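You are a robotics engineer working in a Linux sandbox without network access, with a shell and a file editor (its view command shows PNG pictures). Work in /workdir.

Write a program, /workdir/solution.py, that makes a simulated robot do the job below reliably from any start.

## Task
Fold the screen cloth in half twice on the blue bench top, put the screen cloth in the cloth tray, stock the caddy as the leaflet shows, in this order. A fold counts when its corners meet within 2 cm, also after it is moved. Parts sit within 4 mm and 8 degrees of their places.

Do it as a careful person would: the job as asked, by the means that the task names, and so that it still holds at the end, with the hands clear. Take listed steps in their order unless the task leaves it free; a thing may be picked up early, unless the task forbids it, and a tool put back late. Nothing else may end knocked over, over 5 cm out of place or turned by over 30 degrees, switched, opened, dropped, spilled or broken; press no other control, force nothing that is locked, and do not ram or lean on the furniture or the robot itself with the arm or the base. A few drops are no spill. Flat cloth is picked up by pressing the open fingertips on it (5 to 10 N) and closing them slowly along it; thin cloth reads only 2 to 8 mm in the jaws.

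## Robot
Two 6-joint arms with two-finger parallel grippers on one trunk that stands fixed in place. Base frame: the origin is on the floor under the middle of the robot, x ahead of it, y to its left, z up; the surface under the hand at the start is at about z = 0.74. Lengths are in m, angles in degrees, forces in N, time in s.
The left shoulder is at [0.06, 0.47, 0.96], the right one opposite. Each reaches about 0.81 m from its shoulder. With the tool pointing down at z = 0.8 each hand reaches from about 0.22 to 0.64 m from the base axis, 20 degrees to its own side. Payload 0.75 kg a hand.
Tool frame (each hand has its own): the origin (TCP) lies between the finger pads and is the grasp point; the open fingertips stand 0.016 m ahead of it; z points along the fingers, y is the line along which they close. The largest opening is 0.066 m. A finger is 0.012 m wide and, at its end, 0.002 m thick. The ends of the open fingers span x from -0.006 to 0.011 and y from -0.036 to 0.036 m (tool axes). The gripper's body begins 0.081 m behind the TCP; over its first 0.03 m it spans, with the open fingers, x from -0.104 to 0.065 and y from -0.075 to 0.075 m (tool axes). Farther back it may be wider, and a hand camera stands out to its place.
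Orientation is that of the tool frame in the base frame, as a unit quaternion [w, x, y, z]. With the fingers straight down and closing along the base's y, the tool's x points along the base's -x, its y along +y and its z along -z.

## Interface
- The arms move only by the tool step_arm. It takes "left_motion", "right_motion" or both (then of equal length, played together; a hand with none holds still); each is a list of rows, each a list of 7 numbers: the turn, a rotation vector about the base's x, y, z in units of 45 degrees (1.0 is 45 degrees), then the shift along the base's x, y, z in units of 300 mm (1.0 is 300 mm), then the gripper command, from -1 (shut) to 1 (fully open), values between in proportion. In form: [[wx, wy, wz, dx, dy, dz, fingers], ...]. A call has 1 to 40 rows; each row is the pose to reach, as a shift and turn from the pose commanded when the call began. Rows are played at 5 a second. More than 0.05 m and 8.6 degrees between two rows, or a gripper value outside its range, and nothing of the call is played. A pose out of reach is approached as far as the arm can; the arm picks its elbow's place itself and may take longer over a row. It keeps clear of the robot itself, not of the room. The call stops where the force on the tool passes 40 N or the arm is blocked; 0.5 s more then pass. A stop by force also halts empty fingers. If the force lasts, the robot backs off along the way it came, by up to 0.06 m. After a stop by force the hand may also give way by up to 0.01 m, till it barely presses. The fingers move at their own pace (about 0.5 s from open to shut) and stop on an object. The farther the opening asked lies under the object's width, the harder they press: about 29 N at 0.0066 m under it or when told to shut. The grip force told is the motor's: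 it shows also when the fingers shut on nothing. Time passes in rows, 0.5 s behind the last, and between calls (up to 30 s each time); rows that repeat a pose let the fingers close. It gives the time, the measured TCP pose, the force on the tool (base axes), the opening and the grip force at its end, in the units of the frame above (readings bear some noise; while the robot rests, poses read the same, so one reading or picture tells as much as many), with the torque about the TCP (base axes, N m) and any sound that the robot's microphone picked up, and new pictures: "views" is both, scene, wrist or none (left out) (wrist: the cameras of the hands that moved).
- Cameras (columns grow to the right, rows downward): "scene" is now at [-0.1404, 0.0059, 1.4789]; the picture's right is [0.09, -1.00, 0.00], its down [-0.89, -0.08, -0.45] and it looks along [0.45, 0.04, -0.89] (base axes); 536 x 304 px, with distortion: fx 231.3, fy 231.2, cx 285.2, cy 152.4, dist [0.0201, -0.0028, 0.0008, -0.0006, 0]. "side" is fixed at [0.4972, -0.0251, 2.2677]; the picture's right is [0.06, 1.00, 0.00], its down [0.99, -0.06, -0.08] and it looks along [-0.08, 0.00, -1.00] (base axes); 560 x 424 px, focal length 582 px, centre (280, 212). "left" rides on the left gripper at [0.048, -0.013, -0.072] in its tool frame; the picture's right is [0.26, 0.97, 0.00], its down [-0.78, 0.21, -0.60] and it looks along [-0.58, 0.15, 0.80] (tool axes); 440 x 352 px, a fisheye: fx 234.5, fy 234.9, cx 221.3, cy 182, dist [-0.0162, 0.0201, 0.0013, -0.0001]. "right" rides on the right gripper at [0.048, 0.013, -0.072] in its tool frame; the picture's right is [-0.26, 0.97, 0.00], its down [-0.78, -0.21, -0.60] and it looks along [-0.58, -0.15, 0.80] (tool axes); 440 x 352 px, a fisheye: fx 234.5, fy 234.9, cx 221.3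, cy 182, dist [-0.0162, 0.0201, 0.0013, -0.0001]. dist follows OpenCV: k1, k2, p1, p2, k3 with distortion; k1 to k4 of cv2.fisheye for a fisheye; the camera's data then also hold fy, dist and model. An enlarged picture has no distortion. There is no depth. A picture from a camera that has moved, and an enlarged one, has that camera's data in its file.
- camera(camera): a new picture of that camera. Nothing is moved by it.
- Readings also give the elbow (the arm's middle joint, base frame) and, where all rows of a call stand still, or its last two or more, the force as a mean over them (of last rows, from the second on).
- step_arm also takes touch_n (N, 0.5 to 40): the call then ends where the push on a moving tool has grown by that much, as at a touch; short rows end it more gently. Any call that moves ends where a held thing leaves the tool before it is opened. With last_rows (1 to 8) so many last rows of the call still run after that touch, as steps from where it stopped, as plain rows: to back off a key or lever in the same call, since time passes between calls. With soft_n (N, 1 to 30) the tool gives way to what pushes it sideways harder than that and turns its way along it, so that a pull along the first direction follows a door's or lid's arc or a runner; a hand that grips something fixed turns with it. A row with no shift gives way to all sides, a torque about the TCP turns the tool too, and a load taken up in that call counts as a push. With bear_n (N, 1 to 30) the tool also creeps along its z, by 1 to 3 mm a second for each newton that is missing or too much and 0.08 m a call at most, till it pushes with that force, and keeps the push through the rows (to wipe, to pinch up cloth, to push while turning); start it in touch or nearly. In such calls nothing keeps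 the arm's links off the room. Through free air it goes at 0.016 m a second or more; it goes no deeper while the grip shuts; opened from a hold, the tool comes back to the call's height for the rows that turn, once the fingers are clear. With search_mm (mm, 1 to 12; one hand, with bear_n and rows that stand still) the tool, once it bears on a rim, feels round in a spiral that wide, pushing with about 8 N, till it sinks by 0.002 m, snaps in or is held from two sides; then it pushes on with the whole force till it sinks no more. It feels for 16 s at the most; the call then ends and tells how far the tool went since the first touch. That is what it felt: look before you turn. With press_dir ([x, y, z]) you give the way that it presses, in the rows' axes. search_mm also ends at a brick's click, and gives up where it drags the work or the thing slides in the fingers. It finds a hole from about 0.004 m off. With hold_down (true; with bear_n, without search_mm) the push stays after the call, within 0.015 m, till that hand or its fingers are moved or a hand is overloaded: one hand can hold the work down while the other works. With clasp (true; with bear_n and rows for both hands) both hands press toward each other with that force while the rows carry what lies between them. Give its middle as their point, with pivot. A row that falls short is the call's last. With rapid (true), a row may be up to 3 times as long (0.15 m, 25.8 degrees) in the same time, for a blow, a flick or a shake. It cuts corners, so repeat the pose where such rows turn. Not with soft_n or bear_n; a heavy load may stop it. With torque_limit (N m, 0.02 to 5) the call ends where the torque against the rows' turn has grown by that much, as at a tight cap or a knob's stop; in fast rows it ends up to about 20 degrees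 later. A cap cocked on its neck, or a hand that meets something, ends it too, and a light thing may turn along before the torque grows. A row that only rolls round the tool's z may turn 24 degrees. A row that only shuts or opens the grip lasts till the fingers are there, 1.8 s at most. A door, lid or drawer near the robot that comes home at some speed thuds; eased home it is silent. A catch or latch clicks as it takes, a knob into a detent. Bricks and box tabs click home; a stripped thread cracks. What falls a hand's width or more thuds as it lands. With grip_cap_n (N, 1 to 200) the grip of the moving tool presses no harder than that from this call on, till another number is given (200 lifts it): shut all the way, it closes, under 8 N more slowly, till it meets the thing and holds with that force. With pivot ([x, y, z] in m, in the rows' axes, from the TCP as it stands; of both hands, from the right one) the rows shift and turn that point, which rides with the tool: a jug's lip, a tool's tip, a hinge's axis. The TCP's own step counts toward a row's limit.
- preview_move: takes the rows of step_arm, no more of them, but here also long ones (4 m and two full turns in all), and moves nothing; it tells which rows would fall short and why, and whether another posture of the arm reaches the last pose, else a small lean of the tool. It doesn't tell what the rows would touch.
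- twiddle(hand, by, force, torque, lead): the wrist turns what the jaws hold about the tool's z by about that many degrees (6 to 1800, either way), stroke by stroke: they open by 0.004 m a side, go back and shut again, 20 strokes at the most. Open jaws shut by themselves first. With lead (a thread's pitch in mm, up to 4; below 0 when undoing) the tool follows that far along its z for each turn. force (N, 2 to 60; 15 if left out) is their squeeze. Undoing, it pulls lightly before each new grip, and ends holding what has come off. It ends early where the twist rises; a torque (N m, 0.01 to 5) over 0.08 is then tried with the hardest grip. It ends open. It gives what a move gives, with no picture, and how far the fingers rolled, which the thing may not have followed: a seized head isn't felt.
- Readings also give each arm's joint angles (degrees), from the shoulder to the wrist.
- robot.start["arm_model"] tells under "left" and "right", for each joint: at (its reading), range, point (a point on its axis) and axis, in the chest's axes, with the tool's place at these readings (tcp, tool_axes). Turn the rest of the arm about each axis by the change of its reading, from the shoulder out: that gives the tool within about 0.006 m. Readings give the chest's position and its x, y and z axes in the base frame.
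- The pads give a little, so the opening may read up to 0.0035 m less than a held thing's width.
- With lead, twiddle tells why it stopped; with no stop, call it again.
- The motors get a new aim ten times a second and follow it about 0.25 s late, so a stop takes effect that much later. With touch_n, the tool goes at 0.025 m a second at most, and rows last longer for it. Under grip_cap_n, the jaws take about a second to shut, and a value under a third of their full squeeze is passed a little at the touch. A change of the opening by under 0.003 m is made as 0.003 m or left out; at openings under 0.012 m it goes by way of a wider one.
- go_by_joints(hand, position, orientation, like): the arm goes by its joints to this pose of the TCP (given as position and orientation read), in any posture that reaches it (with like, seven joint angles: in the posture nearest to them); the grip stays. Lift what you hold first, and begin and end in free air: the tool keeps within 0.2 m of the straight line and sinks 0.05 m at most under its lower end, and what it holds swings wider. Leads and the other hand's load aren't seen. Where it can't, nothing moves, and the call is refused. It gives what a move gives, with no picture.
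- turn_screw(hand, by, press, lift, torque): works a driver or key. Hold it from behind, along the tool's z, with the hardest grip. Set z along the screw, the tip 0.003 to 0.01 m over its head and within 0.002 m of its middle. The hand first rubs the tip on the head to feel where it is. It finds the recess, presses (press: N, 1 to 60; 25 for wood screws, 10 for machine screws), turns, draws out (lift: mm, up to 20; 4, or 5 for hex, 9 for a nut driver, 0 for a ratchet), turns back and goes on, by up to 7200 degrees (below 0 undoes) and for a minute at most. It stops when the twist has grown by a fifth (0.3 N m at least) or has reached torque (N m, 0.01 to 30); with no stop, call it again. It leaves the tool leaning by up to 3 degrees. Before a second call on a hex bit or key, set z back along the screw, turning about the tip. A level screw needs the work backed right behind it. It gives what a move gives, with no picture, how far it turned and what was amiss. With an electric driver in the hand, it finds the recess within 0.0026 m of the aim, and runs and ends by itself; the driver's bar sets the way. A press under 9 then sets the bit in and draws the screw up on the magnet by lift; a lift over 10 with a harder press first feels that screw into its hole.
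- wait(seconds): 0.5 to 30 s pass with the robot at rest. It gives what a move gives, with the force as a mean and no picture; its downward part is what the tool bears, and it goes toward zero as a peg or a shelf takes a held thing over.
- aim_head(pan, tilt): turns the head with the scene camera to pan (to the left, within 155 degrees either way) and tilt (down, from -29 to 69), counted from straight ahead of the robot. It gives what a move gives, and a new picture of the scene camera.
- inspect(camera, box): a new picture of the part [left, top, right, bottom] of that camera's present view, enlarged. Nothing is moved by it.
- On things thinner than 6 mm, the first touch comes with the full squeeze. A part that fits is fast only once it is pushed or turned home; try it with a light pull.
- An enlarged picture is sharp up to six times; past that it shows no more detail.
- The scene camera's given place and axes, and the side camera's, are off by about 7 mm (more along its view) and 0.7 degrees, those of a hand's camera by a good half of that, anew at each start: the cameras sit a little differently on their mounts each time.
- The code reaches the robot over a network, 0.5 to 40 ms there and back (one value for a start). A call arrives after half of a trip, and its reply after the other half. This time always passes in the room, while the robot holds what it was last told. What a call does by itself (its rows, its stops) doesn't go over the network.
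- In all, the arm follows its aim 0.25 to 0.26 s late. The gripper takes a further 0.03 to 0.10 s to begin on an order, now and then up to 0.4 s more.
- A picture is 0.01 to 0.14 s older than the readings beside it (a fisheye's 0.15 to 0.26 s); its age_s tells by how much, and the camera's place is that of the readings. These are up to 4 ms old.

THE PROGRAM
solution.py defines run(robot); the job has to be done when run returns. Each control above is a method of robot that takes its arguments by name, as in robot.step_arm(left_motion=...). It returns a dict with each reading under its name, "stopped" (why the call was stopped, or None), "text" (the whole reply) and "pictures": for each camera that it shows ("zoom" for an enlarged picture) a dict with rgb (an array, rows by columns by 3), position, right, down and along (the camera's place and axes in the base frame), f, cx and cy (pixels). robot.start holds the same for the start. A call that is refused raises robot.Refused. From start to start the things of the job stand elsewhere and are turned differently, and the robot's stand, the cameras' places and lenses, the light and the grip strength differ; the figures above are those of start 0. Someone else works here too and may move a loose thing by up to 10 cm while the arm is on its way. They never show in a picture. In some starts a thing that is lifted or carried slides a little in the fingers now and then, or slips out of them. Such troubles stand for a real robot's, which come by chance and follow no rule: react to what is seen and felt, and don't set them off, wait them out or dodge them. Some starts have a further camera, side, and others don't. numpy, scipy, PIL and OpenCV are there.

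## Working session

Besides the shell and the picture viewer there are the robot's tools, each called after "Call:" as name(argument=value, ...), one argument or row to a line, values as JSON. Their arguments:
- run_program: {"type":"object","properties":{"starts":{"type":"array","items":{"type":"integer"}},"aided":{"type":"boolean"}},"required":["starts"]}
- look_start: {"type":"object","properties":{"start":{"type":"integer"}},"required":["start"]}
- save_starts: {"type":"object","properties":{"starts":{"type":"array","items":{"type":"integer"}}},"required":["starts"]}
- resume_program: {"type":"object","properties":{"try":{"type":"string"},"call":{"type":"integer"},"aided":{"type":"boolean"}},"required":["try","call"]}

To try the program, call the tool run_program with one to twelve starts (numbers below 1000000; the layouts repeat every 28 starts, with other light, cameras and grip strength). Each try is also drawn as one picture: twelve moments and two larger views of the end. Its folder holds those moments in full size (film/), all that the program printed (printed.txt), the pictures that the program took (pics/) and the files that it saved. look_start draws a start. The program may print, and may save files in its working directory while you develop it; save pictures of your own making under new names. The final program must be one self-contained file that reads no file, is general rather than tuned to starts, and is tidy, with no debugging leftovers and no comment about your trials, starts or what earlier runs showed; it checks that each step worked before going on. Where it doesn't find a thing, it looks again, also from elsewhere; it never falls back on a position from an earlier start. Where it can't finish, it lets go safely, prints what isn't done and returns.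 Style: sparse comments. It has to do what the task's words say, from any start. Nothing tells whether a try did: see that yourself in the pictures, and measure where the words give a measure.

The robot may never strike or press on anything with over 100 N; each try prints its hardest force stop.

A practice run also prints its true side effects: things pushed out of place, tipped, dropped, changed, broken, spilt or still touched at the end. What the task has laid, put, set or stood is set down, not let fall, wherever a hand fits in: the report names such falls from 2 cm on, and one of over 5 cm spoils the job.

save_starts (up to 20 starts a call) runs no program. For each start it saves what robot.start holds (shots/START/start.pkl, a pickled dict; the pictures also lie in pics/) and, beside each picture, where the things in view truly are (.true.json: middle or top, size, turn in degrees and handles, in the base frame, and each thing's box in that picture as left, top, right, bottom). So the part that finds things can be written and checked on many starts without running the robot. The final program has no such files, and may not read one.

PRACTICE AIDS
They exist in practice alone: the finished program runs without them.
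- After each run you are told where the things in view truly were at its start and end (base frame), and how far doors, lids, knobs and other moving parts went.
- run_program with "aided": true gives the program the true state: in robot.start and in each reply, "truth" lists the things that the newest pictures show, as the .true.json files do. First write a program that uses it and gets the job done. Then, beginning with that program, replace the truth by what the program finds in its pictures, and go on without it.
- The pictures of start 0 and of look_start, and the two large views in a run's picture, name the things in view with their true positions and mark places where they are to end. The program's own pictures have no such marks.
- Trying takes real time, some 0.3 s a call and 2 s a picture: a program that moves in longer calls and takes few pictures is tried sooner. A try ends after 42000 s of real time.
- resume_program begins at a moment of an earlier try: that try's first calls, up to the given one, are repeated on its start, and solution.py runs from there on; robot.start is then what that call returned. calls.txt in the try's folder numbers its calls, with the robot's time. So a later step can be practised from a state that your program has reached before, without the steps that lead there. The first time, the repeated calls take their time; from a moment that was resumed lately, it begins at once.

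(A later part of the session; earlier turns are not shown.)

```bash
cd /workdir && ls runs/325_start634 runs/325_start634/pics; cat tools/zm.py; cat tools/se.sh; cat exp/e88.py; cat exp/e51.py; cat tools/mk.sh
```

```text
runs/325_start634:
calls.txt
film
film.png
pics
printed.txt
solution.py

runs/325_start634/pics:
000_left.json
000_left.png
000_right.json
000_right.png
000_scene.json
000_scene.png
000_side.json
000_side.png
002_scene.json
002_scene.png
003_scene.json
003_scene.png
004_zoom.json
004_zoom.png
006_right.json
006_right.png
009_right.json
009_right.png
011_right.json
011_right.png
014_right.json
014_right.png
016_zoom.json
016_zoom.png
017_scene.json
017_scene.png
018_zoom.json
018_zoom.png
021_left.json
021_left.png
023_left.json
023_left.png
026_left.json
026_left.png
028_left.json
028_left.png
031_zoom.json
031_zoom.png
032_zoom.json
032_zoom.png
034_zoom.json
034_zoom.png
037_right.json
037_right.png
039_scene.json
039_scene.png
040_zoom.json
040_zoom.png
043_right.json
043_right.png
045_right.json
045_right.png
049_right.json
049_right.png
059_scene.json
059_scene.png
060_zoom.json
060_zoom.png
063_zoom.json
063_zoom.png
064_left.json
064_left.png
065_right.json
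065_right.png
067_zoom.json
067_zoom.png
093_zoom.json
093_zoom.png
095_left.json
095_left.png
100_left.json
100_left.png
109_left.json
109_left.png
114_left.json
114_left.png
121_left.json
121_left.png
129_left.json
129_left.png
132_left.json
132_left.png
138_right.json
138_right.png
150_left.json
150_left.png
151_zoom.json
151_zoom.png
158_left.json
158_left.png
159_zoom.json
159_zoom.png
166_left.json
166_left.png
168_left.json
168_left.png
170_left.json
170_left.png
176_left.json
176_left.png
177_zoom.json
177_zoom.png
185_left.json
185_left.png
186_zoom.json
186_zoom.png
192_left.json
192_left.png
193_zoom.json
193_zoom.png
196_zoom.json
196_zoom.png
197_scene.json
197_scene.png
198_zoom.json
198_zoom.png
201_left.json
201_left.png
206_left.json
206_left.png
215_zoom.json
215_zoom.png
216_scene.json
216_scene.png
217_zoom.json
217_zoom.png
219_left.json
219_left.png
220_zoom.json
220_zoom.png
226_left.json
226_left.png
227_zoom.json
227_zoom.png
231_zoom.json
231_zoom.png
233_right.json
233_right.png
235_right.json
235_right.png
237_right.json
237_right.png
241_right.json
241_right.png
243_right.json
243_right.png
245_right.json
245_right.png
247_right.json
247_right.png
251_right.json
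251_right.png
253_right.json
253_right.png
255_right.json
255_right.png
262_right.json
262_right.png
264_right.json
264_right.png
266_right.json
266_right.png
269_right.json
269_right.png
271_right.json
271_right.png
275_right.json
275_right.png
277_right.json
277_right.png
279_right.json
279_right.png
283_right.json
283_right.png
285_right.json
285_right.png
287_right.json
287_right.png
289_right.json
289_right.png
291_right.json
291_right.png
295_right.json
295_right.png
297_right.json
297_right.png
299_right.json
299_right.png
303_right.json
303_right.png
305_right.json
305_right.png
307_right.json
307_right.png
309_right.json
309_right.png
311_right.json
311_right.png
315_right.json
315_right.png
317_right.json
317_right.png
319_right.json
319_right.png
323_right.json
323_right.png
325_right.json
325_right.png
327_right.json
327_right.png
329_right.json
329_right.png
331_right.json
331_right.png
335_right.json
335_right.png
337_right.json
337_right.png
339_right.json
339_right.png
343_right.json
343_right.png
345_right.json
345_right.png
347_right.json
347_right.png
349_right.json
349_right.png
353_right.json
353_right.png
355_right.json
355_right.png
357_right.json
357_right.png
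361_right.json
361_right.png
364_right.json
364_right.png
366_right.json
366_right.png
368_right.json
368_right.png
372_right.json
372_right.png
374_right.json
374_right.png
376_right.json
376_right.png
379_right.json
379_right.png
381_right.json
381_right.png
383_right.json
383_right.png
385_right.json
385_right.png
388_right.json
388_right.png
392_right.json
392_right.png
import sys,cv2,glob,numpy as np
sys.path.insert(0,'/workdir/tools'); from mont import mont
ims=[];lab=[]
for spec in sys.argv[3:]:
    d,ns=spec.split(':')
    for n in ns.split(','):
        i=cv2.imread(glob.glob(f'/workdir/runs/{d}/pics/{n}_*.png')[0]); s=400/max(i.shape[:2])
        i=cv2.resize(i,None,fx=s,fy=s,interpolation=cv2.INTER_AREA).astype(np.float32); i=np.clip(i*230/np.percentile(i[...,2],98),0,255).astype(np.uint8)
        ims.append(i); lab.append(d[-3:]+':'+n)
cv2.imwrite(sys.argv[1],mont(ims,int(sys.argv[2]),1.0,lab))
#!/bin/sh
cd /workdir; for r in "$@"; do for d in runs/${r}_*; do echo ${d##*start} "B" $(grep -E "^C seen" $d/log.txt | head -1 | sed 's/C seen #[0-9]* //; s/ top.*\]//') "-> T" $(grep -E "^C seen" $d/log.txt | tail -1 | sed 's/C seen #[0-9]* //; s/ top.*\]//') "D"$(grep -c "^C drawn" $d/log.txt) $(grep FAILED $d/log.txt | grep -v " end$"); done; done
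def relative(robot,zl=0.012,zr=0.015):
    spy=Spy(robot); spy.start={**pickle.load(open('/workdir/shots/0/start.pkl','rb')),**robot.start,'pictures':spy.camera(camera='scene')['pictures']}; rig=Rig(spy)
    L0,R0=rig.pose('left'),rig.pose('right')
    pts=around(tip_of(L0)[:2]-[0.03,0.06],0.11)
    rig.zoom(pts); Q=tc(rig)[[3,0,1,2]]
    frame=Frame(Q[0],A.get('ang',{}).get(START,0.0))
    for h,arm in rig.arms.items():
        q=rig.joints(h); p,R=rig.read_tool(h); sag,fr=arm.band(q)
        qp=arm.inverse(p-at(frame.u*0.015,-0.019),R,q); arm.aim=arm.forward(q+sag+np.clip(30*(q-qp),-fr,fr)); arm.doubt=0.3; arm.order=0.0
    tl,tr=frame.local(tip_of(L0)),frame.local(tip_of(R0))
    globals()['open_corner']=lambda rig,f,s,t,z,lean=0:L0+[*(f.xy(s,t)-f.xy(*tl)),z-zl,0,0,0]
    globals()['closed_corner']=lambda rig,f,s,t,z:R0+[*(f.xy(s,t)-f.xy(*tr)),z-zr,0,0,0]
    def see(tag,pic=True):
        rig.zoom(pts); Q=tc(rig)[[3,0,1,2]]; L=np.c_[frame.local(Q),Q[:,2]]
        if pic: rig.wrist('left')
        log('C',tag,'#%d'%rig.robot.n,mm(L[1:]-L[0]),'max %.0f'%(1000*norm(Q[:,None]-Q).max()),'c3',mm(L[:1,:2]),'hand',mm([[*(frame.local(tip_of(rig.pose('left')))-tl),rig.pose('left')[2]-L0[2]+zl]]),'gap %.1f'%(1000*rig.gap('left')))
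    return rig,frame,see,tl,tr
def run(robot):
    A.update(A.get('by',{}).get(int(os.getcwd().split('/')[-1][:3]),{})); log({k:v for k,v in A.items() if k!='by'})
    rig,frame,see,(s,t),tr=relative(robot)
    see('held',False)
    free_right_hand(rig,frame)
    see('free',False)
    if A.get('pin'):
        ps,pt=A['pin']
        go(rig,{'right':[closed_corner(rig,frame,s+ps,t+pt,0.06)]},{'right':0.0})
        go(rig,{'right':[closed_corner(rig,frame,s+ps,t+pt,z) for z in (0.03,0.012)]},pace=0.008)
        if A.get('unroll'):
            see('down')
            go(rig,{'right':[closed_corner(rig,frame,s+A['unroll'],t+pt,0.012),closed_corner(rig,frame,s+A['unroll'],t+pt,0.05)]},pace=0.008)
        else: rig.press({'right':closed_corner(rig,frame,s+ps,t+pt,0.004)},3)
        see('pin'); st(rig,'pin','right')
    for ahead,z,pace,gap in A['way']:
        rig.move({"left": open_corner(rig, frame, s + ahead, t, z)}, {"left": gap}, pace=pace, grip_cap_n=200)
        see('s')
    if A.get('pin') and not A.get('unroll'): go(rig,{'right':raised(rig.pose('right'),0.05)},pace=0.01); see('up')
_dc=do_cloth
def do_cloth(rig,bench,undone):
    try: _dc(rig,bench,undone)
    except Failed as e: note("FAILED",e)
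    undone[:]=['x']; raise Failed('end')
#!/bin/sh
cd /workdir; cat src/[a-g]_*.py exp/dbg.py exp/h1.py "$@" > solution.py; python3 tools/lint.py
```

```bash
cd /workdir && for s in 627 635; do ls runs/325_start$s/pics | grep png | sed 's/.png//' | tr '\n' ' '; echo; done; python3 tools/zm.py /tmp/a.png 5 325_start634:093,095,100,109,114,121,129,132,150,151,159,177,186,193,196,201,206,215,220,227
```

```text
000_left 000_right 000_scene 000_side 002_scene 003_scene 004_zoom 006_right 009_right 011_right 014_right 016_zoom 017_scene 018_zoom 020_left 023_left 025_left 028_left 030_zoom 031_zoom 034_zoom 036_right 039_scene 040_zoom 043_zoom 044_left 045_right 047_zoom 071_zoom 073_left 080_left 090_left 092_left 099_right 114_left 115_zoom 123_left 124_zoom 126_zoom 127_scene 128_zoom 131_left 137_left 145_zoom 146_scene 147_zoom 149_left 150_zoom 159_left 160_zoom 163_zoom 165_right 168_right 170_right 174_right 176_right 179_right 183_right 185_right 187_right 192_right 194_right 196_right 200_right 203_right 205_right 208_right 210_right 212_right 214_right 219_right 221_right 223_right 228_right 230_right 232_right 236_right 238_right 240_right 244_right 246_right 248_right 252_right 254_right 257_right 260_right 262_right 264_right 266_right 268_right 272_right 275_right 277_right 280_right 282_right 284_right 286_right 288_right 293_right 295_right 297_right 301_right 304_right 306_right 310_right 
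000_left 000_right 000_scene 000_side 002_scene 003_scene 004_zoom 006_right 009_right 012_right 014_right 017_zoom 018_scene 019_zoom 021_left 024_left 027_left 029_left 032_zoom 033_zoom 035_zoom 038_right 040_scene 041_zoom 044_zoom 045_left 046_right 048_zoom 076_zoom 078_left 084_left 092_left 095_left 102_right 117_left 118_zoom 126_left 127_zoom 129_zoom 130_scene 131_zoom 134_left 140_left 149_zoom 150_scene 151_zoom 153_left 154_zoom 162_left 163_zoom 171_left 173_left 175_left 181_left 182_zoom 188_left 189_zoom 197_left 198_zoom 206_left 208_left 210_left 215_left 216_zoom 224_left 225_zoom 227_left 228_zoom 236_left 237_zoom 240_zoom 242_right 244_right 247_right 250_right 252_right 254_right 256_right 261_right 263_right 265_right 268_right 270_right 272_right 277_right 279_right 281_right 285_right 288_right 290_right 294_right 296_right 298_right 302_right 304_right 306_right 310_right 312_right 314_right 319_right 321_right 324_right 326_right 328_right 330_right 332_right 336_right 338_right 341_right 344_right 346_right 348_right 352_right 354_right 356_right 361_right 363_right 365_right 369_right 371_right 373_right 377_right 379_right 381_right 383_right 387_right 
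```

View /tmp/a.png

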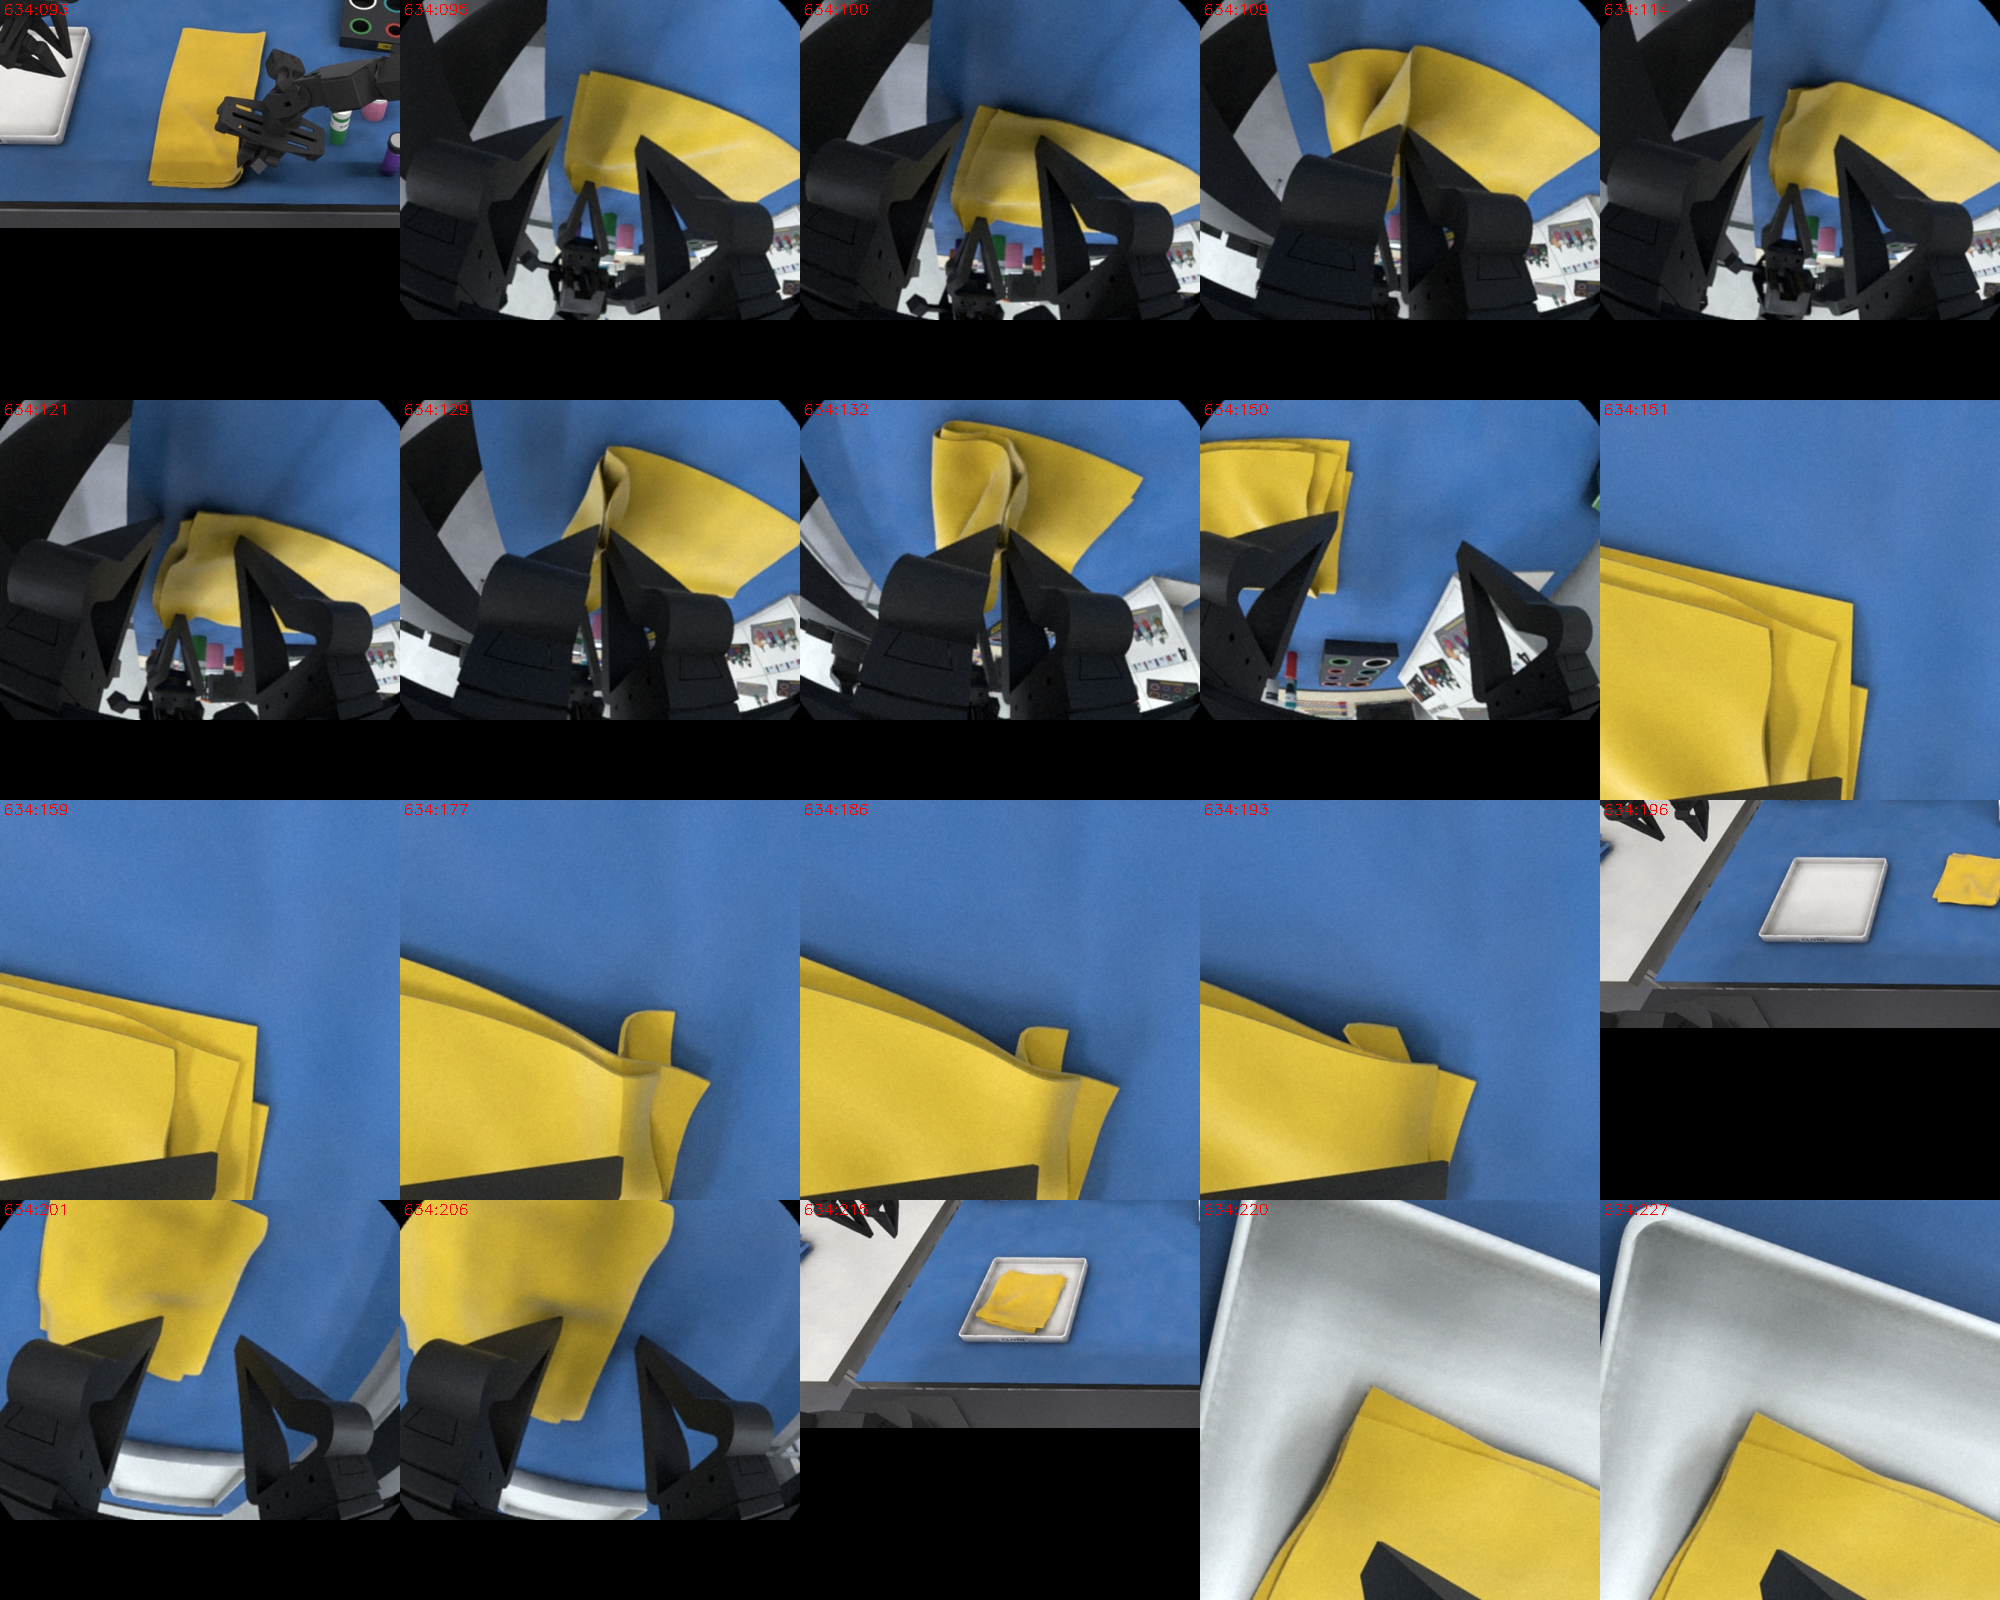

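```bash
cd /workdir && python3 tools/zm.py /tmp/a.png 5 325_start627:071,073,080,090,092,115,124,137,150,160 325_start635:076,078,084,092,095,118,127,154,163,182,189,198,216,228,237
```

```text
(no output)
```

View /tmp/a.png

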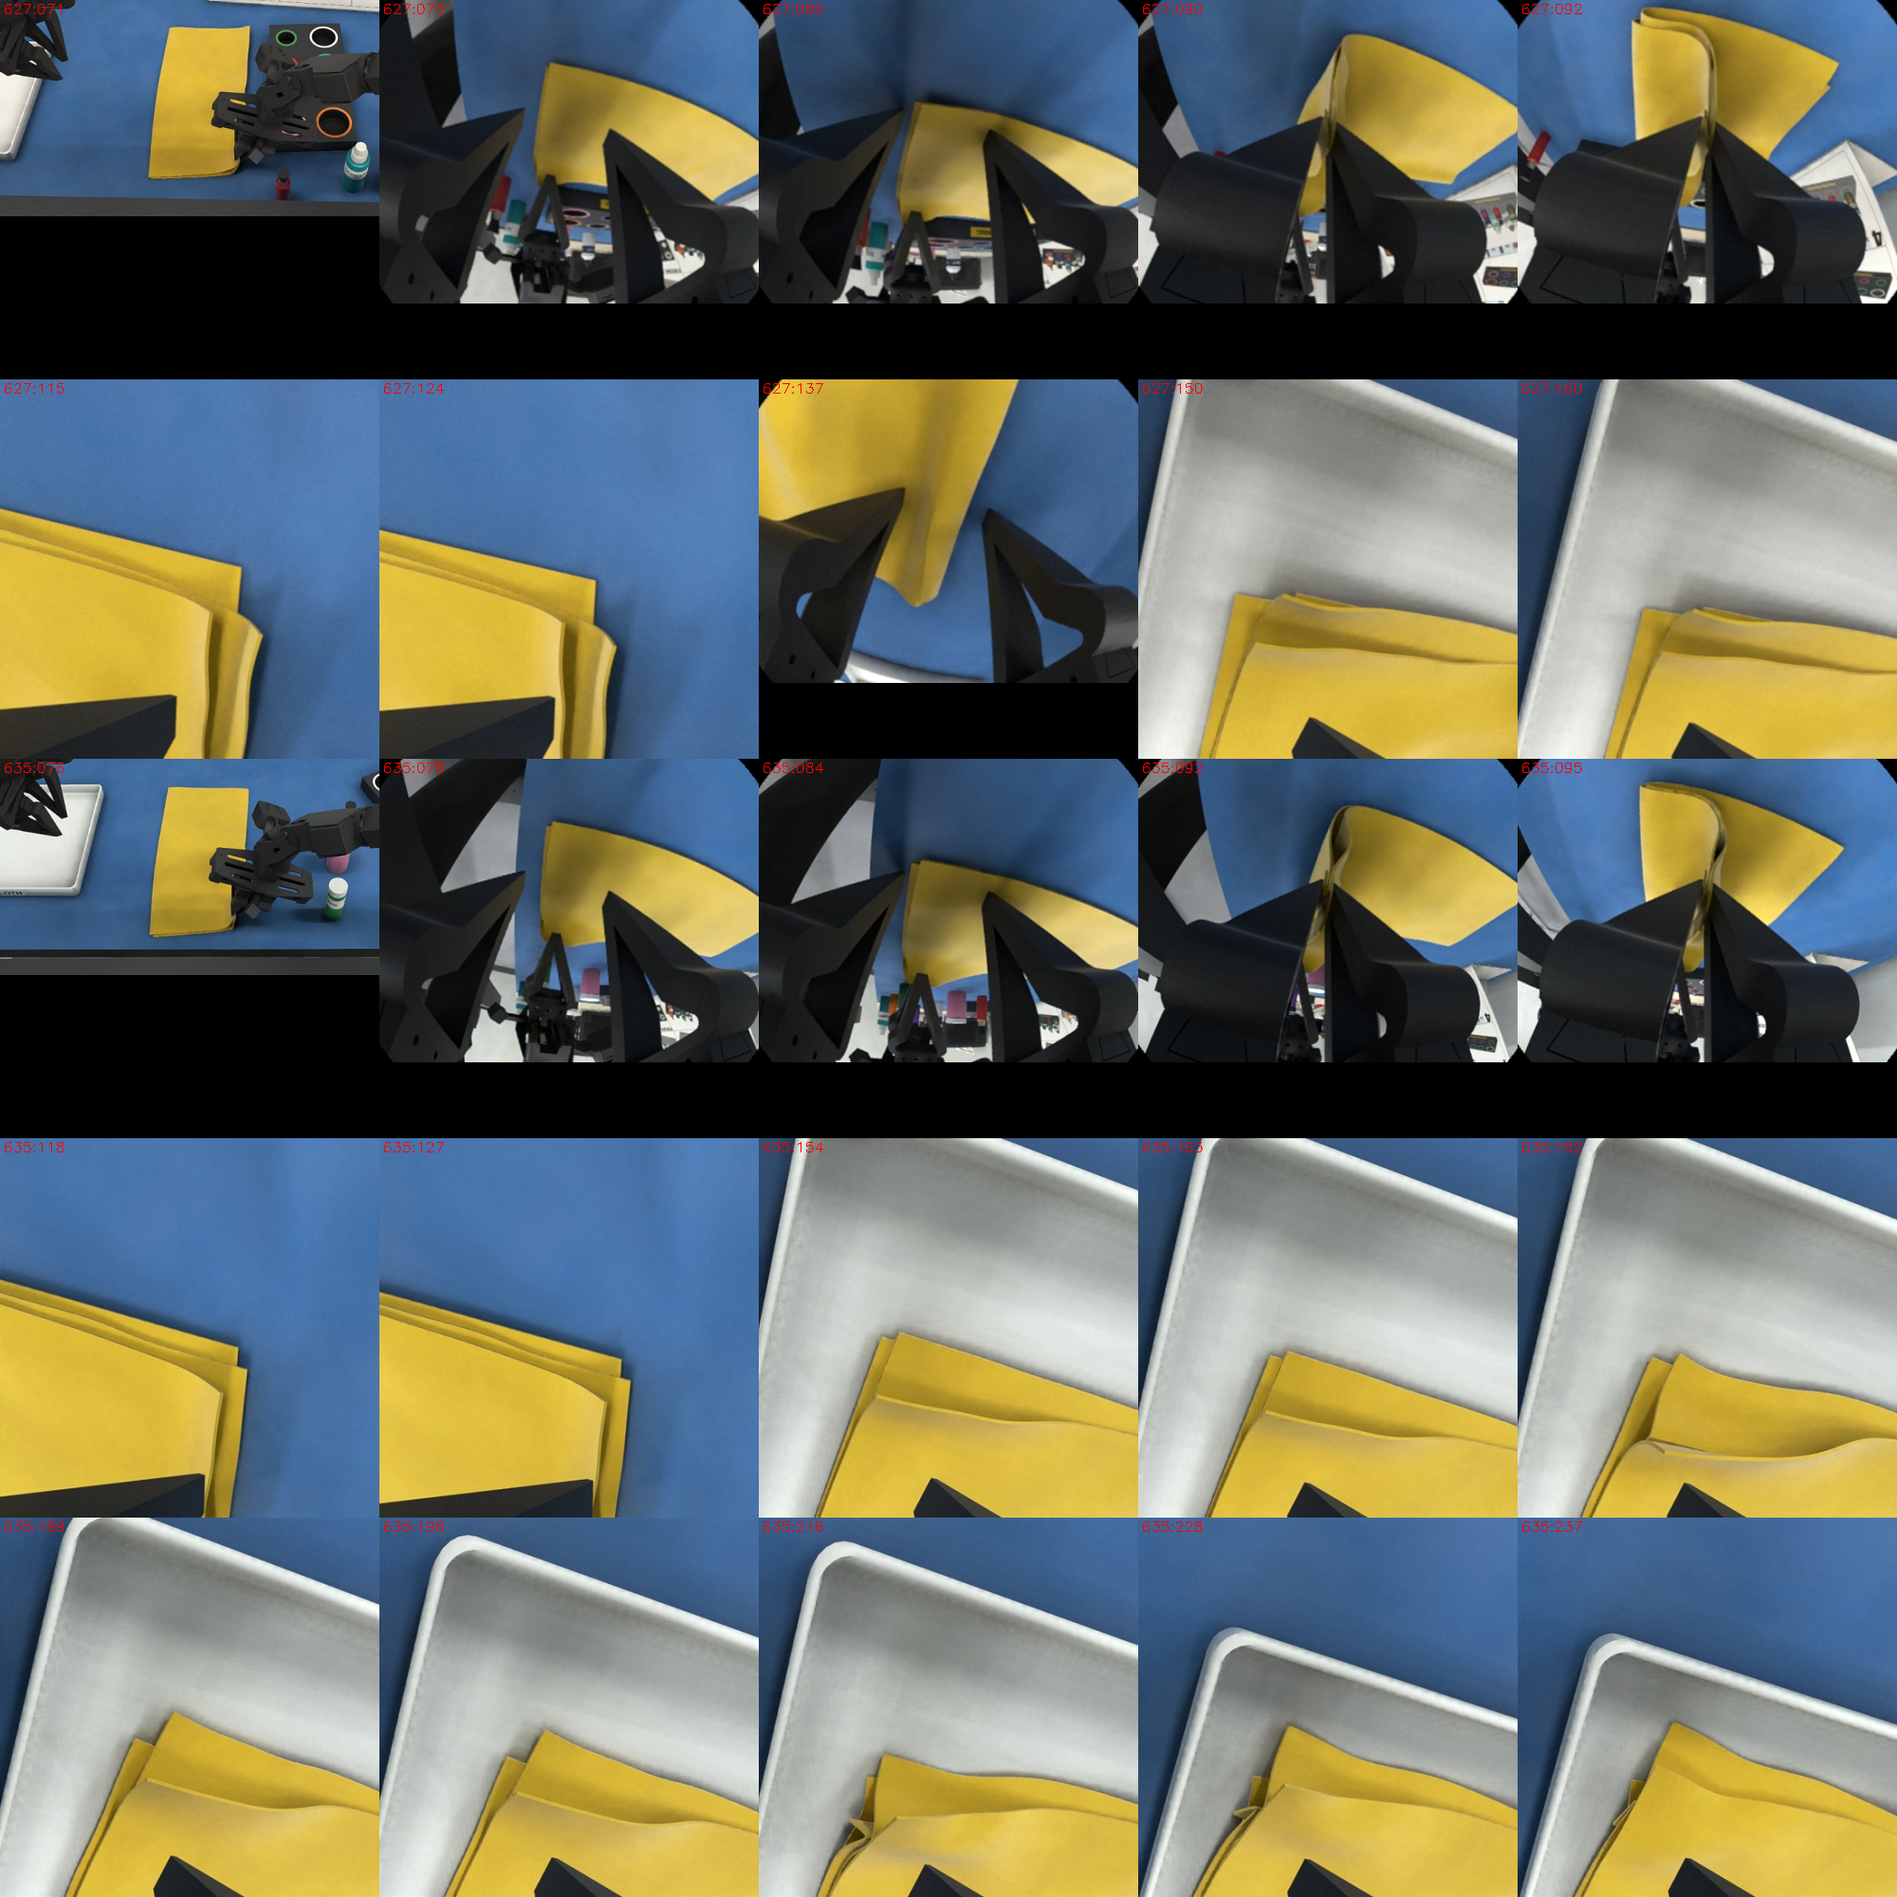

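```bash
cd /workdir; ls -d runs/066* runs/067*; cat exp/e45.py; cat runs/066*/log.txt | tail -20; cat runs/067*/log.txt | tail -20; cat exp/dbg.py exp/h1.py
```

```text
runs/066_start75
runs/067_start77
SIDEWAYS=0.002; TAP=(0.009,0.012); CURVE=(0.07,0.09)
def tl(rig,f):
    Q=tc(rig)[[3,0,1,2]]; return f.local(world(rig)(Q))
def nudge(rig, frame, edge, t, by, floor, force=4, lean=3, inside=0.009):
    gap=by+inside+0.002; s=edge-inside+gap/2
    P=lambda z: across(rig,frame,s,t,floor+z,lean)
    go(rig,{'left':P(0.05)},{'left':gap})
    touch_down(rig,{'left':P(0.004)},gap,force)
    p=tip_of(rig.pose('left')); note('pressed',(frame.local(p)-[s,t])*1000,(p[2]-BENCH-floor)*1000,rig.gap('left')*1000,rig.reading['left_force']); rig.wrist('left')
    rig.push({'left':[[0,0,0,*frame.u*(by/2*k+0.003*min(1,3*k)),0,gap-by*k] for k in np.r_[np.linspace(1/6,1,6),1]]})
    q=tip_of(rig.pose('left')); note('stroked',by*1000,(frame.local(q)-frame.local(p))*1000,(q[2]-BENCH-floor)*1000,rig.gap('left')*1000,rig.reading['left_force']); rig.wrist('left')
    go(rig, {"left": raised(rig.pose("left"), 0.05)}, pace=0.012)
def run(robot):
    rig,bench,goal=restore(robot,'tray')
    for k in range(2):
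        L=tl(rig,goal); by=min(0.016,L[:3,0].max()-L[3,0]-0.004)
        if by<0.005: break
        nudge(rig,goal,L[3,0],L[3,1]-0.018,by,0.004,**ARGS)
        go(rig, {"left": across(rig, goal, 0.07, 0.06, 0.09)}, {"left": 0.04}, rest=2); rig.wrist('left'); note('cloth',goal,'tray')
N pressed #4 [0.3 0.7] 4.9 27.0 [-0.6, 0.1, 8.6]
N stroked #6 16.0 [ 8.3 -0. ] 5.2 10.7 [-6.3, 5.0, 11.1]
C tray #10 (3 3 2) (7 -1 5) (-8 1 14) max 18 top 23 c3 (99 69 4) 
N pressed #15 [-0.7  0.9] 5.1 21.3 [-1.7, -0.9, 12.5]
N stroked #17 11.0 [2.4 1.4] 4.9 11.6 [-12.7, 7.3, 11.4]
STOP call 19 stopped in row 4 (left hand): the held thing left the tool; the commanded pose is now the measured one
N pressed #4 [0.3 0.1] 4.0 26.6 [-0.6, 1.2, 11.6]
N stroked #6 16.0 [9.5 0.7] 4.1 9.8 [-7.6, 2.4, 11.3]
C tray #10 (4 5 1) (4 5 10) (-11 4 17) max 22 top 37 c3 (98 63 4) 
N pressed #15 [-1.   0.7] 4.1 22.4 [0.0, -0.6, 10.7]
STOP call 17 stopped in row 5 (left hand): the held thing left the tool; the commanded pose is now the measured one
N stroked #17 11.0 [2.7 0.2] 4.1 12.0 [-2.1, 2.0, 2.7]
C tray #21 (4 5 1) (4 5 9) (-10 6 15) max 20 top 37 c3 (104 63 4) 
import os,time,pickle
np.set_printoptions(precision=4,suppress=True,linewidth=200)
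_LOG=open('log.txt','w',buffering=1)
def log(*a): print(*a,file=_LOG)
START=int(os.getcwd().split('start')[-1].split('_')[0]); K=START//28
class Spy:
    def __init__(s,rb): s.rb=rb; s.start=rb.start; s.Refused=rb.Refused; s.T={t['name']:t for t in rb.start.get('truth',[])}; s.T0=dict(s.T); s.n=0
    def __getattr__(s,n):
        def f(**k):
            r=getattr(s.rb,n)(**k); s.n+=1
            for t in r.get('truth',[]) or []:
                o=s.T.get(t['name']); key='centre' if 'centre' in t else 'top'
                if o and key in t and t['name']!='screen cloth' and abs(o[key][2]-t[key][2])<0.002 and abs(t[key][2]-s.T0.get(t['name'],o)[key][2])<0.002 and np.hypot(*(np.array(o[key])-t[key])[:2])>0.008: log('MOVED call',s.n,t['name'],o[key],t[key])
                if o and t['name']=='screen cloth' and min(o['lies_open'],t['lies_open'])>0.95 and np.hypot(*(np.array(o[key])-t[key])[:2])>0.008: log('MOVED call',s.n,t['name'],o[key],t[key])
                s.T[t['name']]=t
            if r.get('stopped'): log('STOP call',s.n,r['stopped'])
            elif n=='step_arm' and any(w in r['text'] for w in('short','reach','could not','limit')): log('SHORT call',s.n,[l[max(0,max(l.find(w) for w in('short','reach','limit'))-100):][:200] for l in r['text'].split('\n') if any(w in l for w in('short','reach','could not','limit'))][0][-200:])
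            return r
        return f
def st(rig,tag,*hs):
    for h in hs or HANDS: log(tag,'#',rig.robot.n,h,rig.pose(h).round(3),'gap',rig.gap(h),'F',rig.reading[h+'_force'],rig.reading[h+'_grip_force'])
def tc(rig): return np.array(rig.robot.T['screen cloth']['own_corners'])

RIG=[None]; KEEP={}; NK=[0]
def keep(tag,v,**k):
    cv2.imwrite('s_%s.png'%tag,v.rgb[...,::-1].astype(np.uint8)); d=dict(v.__dict__); d['rgb']=v.rgb.astype(np.uint8); d['likeness']={}
    pickle.dump(dict(view=d,truth=dict(RIG[0].robot.T),**k),open('k_%s.pkl'%tag,'wb'))
_w=Rig.wrist; _z=Rig.zoom
def _wr(self,h,box=None):
    v=_w(self,h,box); keep('%03d%s'%(self.robot.n,h[0]),v); return v
def _zo(self,p):
    v=_z(self,p); keep('%03dz'%self.robot.n,v); return v
Rig.wrist=_wr; Rig.zoom=_zo
mm=lambda a:' '.join('(%s)'%' '.join('%.0f'%(1000*v) for v in r) for r in a)
SC=[None]
def world(rig):
    """truth -> calibrated frame, by the spread cloth"""
    v,T=SC[0]; C=corners_in(rig,v); C=np.array([C[norm(C-t).argmin()] for t in T]); ang,sh=rigid_fit(T,C)
    return lambda xy: spun(np.array(xy)[...,:2],ang)+sh
_sc=see_cloth
def see_cloth(rig):
    v=_sc(rig)
    if rig.robot.T['screen cloth']['lies_open']>0.95 or SC[0] is None: SC[0]=v,tc(rig)[:,:2]
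    return v
def fmt(a): return ' '.join('%.1f'%x if isinstance(x,float) else str(np.round(x,1)) if isinstance(x,np.ndarray) else str(x) for x in a)
def true_off(rig,p):
    t=rig.robot.T[p.name]; C=rig.robot.T['cleaning caddy']; return 'true %s z%.0f t%d'%(((t['centre'][:2]-spun(p.hole,C['yaw'])-C['centre'][:2])*1000).round(1),(t['foot_top_z'][0]-CADDY_TOP)*1000,t['tilt'])
def note(tag,*a):
    rig=RIG[0]; T=rig.robot.T; n='#%d'%rig.robot.n
    if tag=='tray': t=a[0].tray; log('N tray',n,t and ((t.origin-world(rig)(T['cloth tray inside']['top']))*1000).round(),a[0].edge)
    elif tag=='parts':
        to=world(rig); log('N parts',n,'caddy %.2f'%a[1],((a[0].caddy[:2]-to(T['cleaning caddy']['centre']))*1000).round(),' '.join('%.2f/%.0f'%(e,1000*norm(xy[:2]-to(T[p.name]['centre']))) for p,(xy,e) in a[2].items()))
    elif tag=='cloth':
        f=a[0]; rig.zoom(around(f.xy(0.0),0.2)); t=T['screen cloth']; Q=tc(rig)[[3,0,1,2]]; L=np.c_[f.local(world(rig)(Q)),Q[:,2]-0.741]
        ex=[(np.array([np.nan if y is None else y for y in x])*1000) if isinstance(x,(list,np.ndarray)) else x for x in a[2:]]
        if a[1] in('f1','take','far'): txt=mm([L[1]-L[0],L[2]-L[3]])+' c3,c2 '+mm(L[[0,3],:2])
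        else: txt=mm(L[1:]-L[0])+' max %.0f top %.0f c3 '%(1000*norm(Q[:,None]-Q).max(),t['top_z']*1000-740)+mm(L[:1])
        log('C',a[1],n,txt,fmt(ex))
    elif tag=='hang':
        f=a[0]; rig.zoom(around(f.xy(0.0),0.2)); Q=tc(rig)[[3,0,1,2]]; log('N hang',n,mm(np.c_[f.local(world(rig)(Q)),Q[:,2]-0.741]))
    elif tag=='save': save(*a)
    elif tag=='look': rig.wrist(a[0])
    elif tag=='FAILED': log('FAILED',n,*a)
    elif a and isinstance(a[0],Part): log('P',tag,n,fmt([('%.2f'%x if isinstance(x,float) else x) for x in a[1:]]),true_off(rig,a[0]) if tag in('over','left','trouble','slid','held') else '')
    else: log('N',tag,n,fmt(a))
_run=run
BN=[None]; _bi=Bench.__init__
def _binit(self,rig): _bi(self,rig); BN[0]=self
Bench.__init__=_binit
_ri=Rig.__init__
def _init(self,robot): _ri(self,robot); RIG[0]=self
Rig.__init__=_init
def run(robot):
    _run(Spy(robot)); rig=RIG[0]; rig.aim_head(0,50); rig.zoom(area((0.2,-0.6),(0.7,0.6))); T=rig.robot.T; Q=tc(rig); tr=T['cloth tray inside']['top']
    log('R cloth max %.0f xy %.0f off %s'%(1000*norm(Q[:,None]-Q).max(),1000*norm((Q[:,None]-Q)[...,:2]).max(),mm([np.array(T['screen cloth']['centre'])-tr])),'| parts',*['ok' if norm(T[p.name]['centre'][:2]-spun(p.hole,T['cleaning caddy']['yaw'])-T['cleaning caddy']['centre'][:2])<0.004 and T[p.name]['tilt']<8 and abs(T[p.name]['foot_top_z'][0]-0.745)<0.003 else true_off(rig,p) for p in PARTS])
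def plain(o):
    if isinstance(o,Part): return ('Part',o.name)
    if isinstance(o,(View,Frame,Arm)): return (type(o).__name__,{k:({} if k=='likeness' else v) for k,v in o.__dict__.items()})
    return ('raw',o)
def unplain(o):
    if o[0]=='Part': return [p for p in PARTS if p.name==o[1]][0]
    if o[0]=='raw': return o[1]
    x=globals()[o[0]].__new__(globals()[o[0]]); x.__dict__.update(o[1]); return x
def save(tag,b,*more):
    rig=RIG[0]; b=b or BN[0]; rig.grip({'left':rig.arms['left'].order}); log('SAVE',tag,rig.robot.n)
    pickle.dump(dict(x=rig.calibration.x,arms={h:plain(a) for h,a in rig.arms.items()},whole=plain(rig.whole),head=rig.head,reading={k:v for k,v in rig.reading.items() if k!='pictures'},T=rig.robot.T,sc=(plain(SC[0][0]),SC[0][1]),
      parts={p.name:f for p,f in b.parts.items()},seated=[p.name for p in b.seated],caddy=b.caddy,tray=plain(b.tray),edge=b.edge,more=[plain(m) for m in more]),open('state_%s.pkl'%tag,'wb'))
def restore(robot,tag):
    import glob
    d=pickle.load(open(sorted(glob.glob('/workdir/runs/%s_start%d/state_%s.pkl'%(globals().get('FROM','*'),START,tag)))[0],'rb')); rig=RIG[0]=Rig.__new__(Rig); rig.robot=Spy(robot); rig.robot.T=d['T']
    rig.arms={h:unplain(a) for h,a in d['arms'].items()}; rig.calibration=Calibration(rig.arms); rig.calibration.x=d['x']; rig.calibration.solve(0); rig.whole=unplain(d['whole']); rig.head=d['head']; rig.reading=d['reading']; SC[0]=unplain(d['sc'][0]),d['sc'][1]
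    b=Bench(rig); P={p.name:p for p in PARTS}; b.parts={P[n]:f for n,f in d['parts'].items()}; b.seated=[P[n] for n in d['seated']]; b.caddy=d['caddy']; b.tray=unplain(d['tray']); b.edge=d['edge']
    return rig,b,*[unplain(m) for m in d['more']]
```

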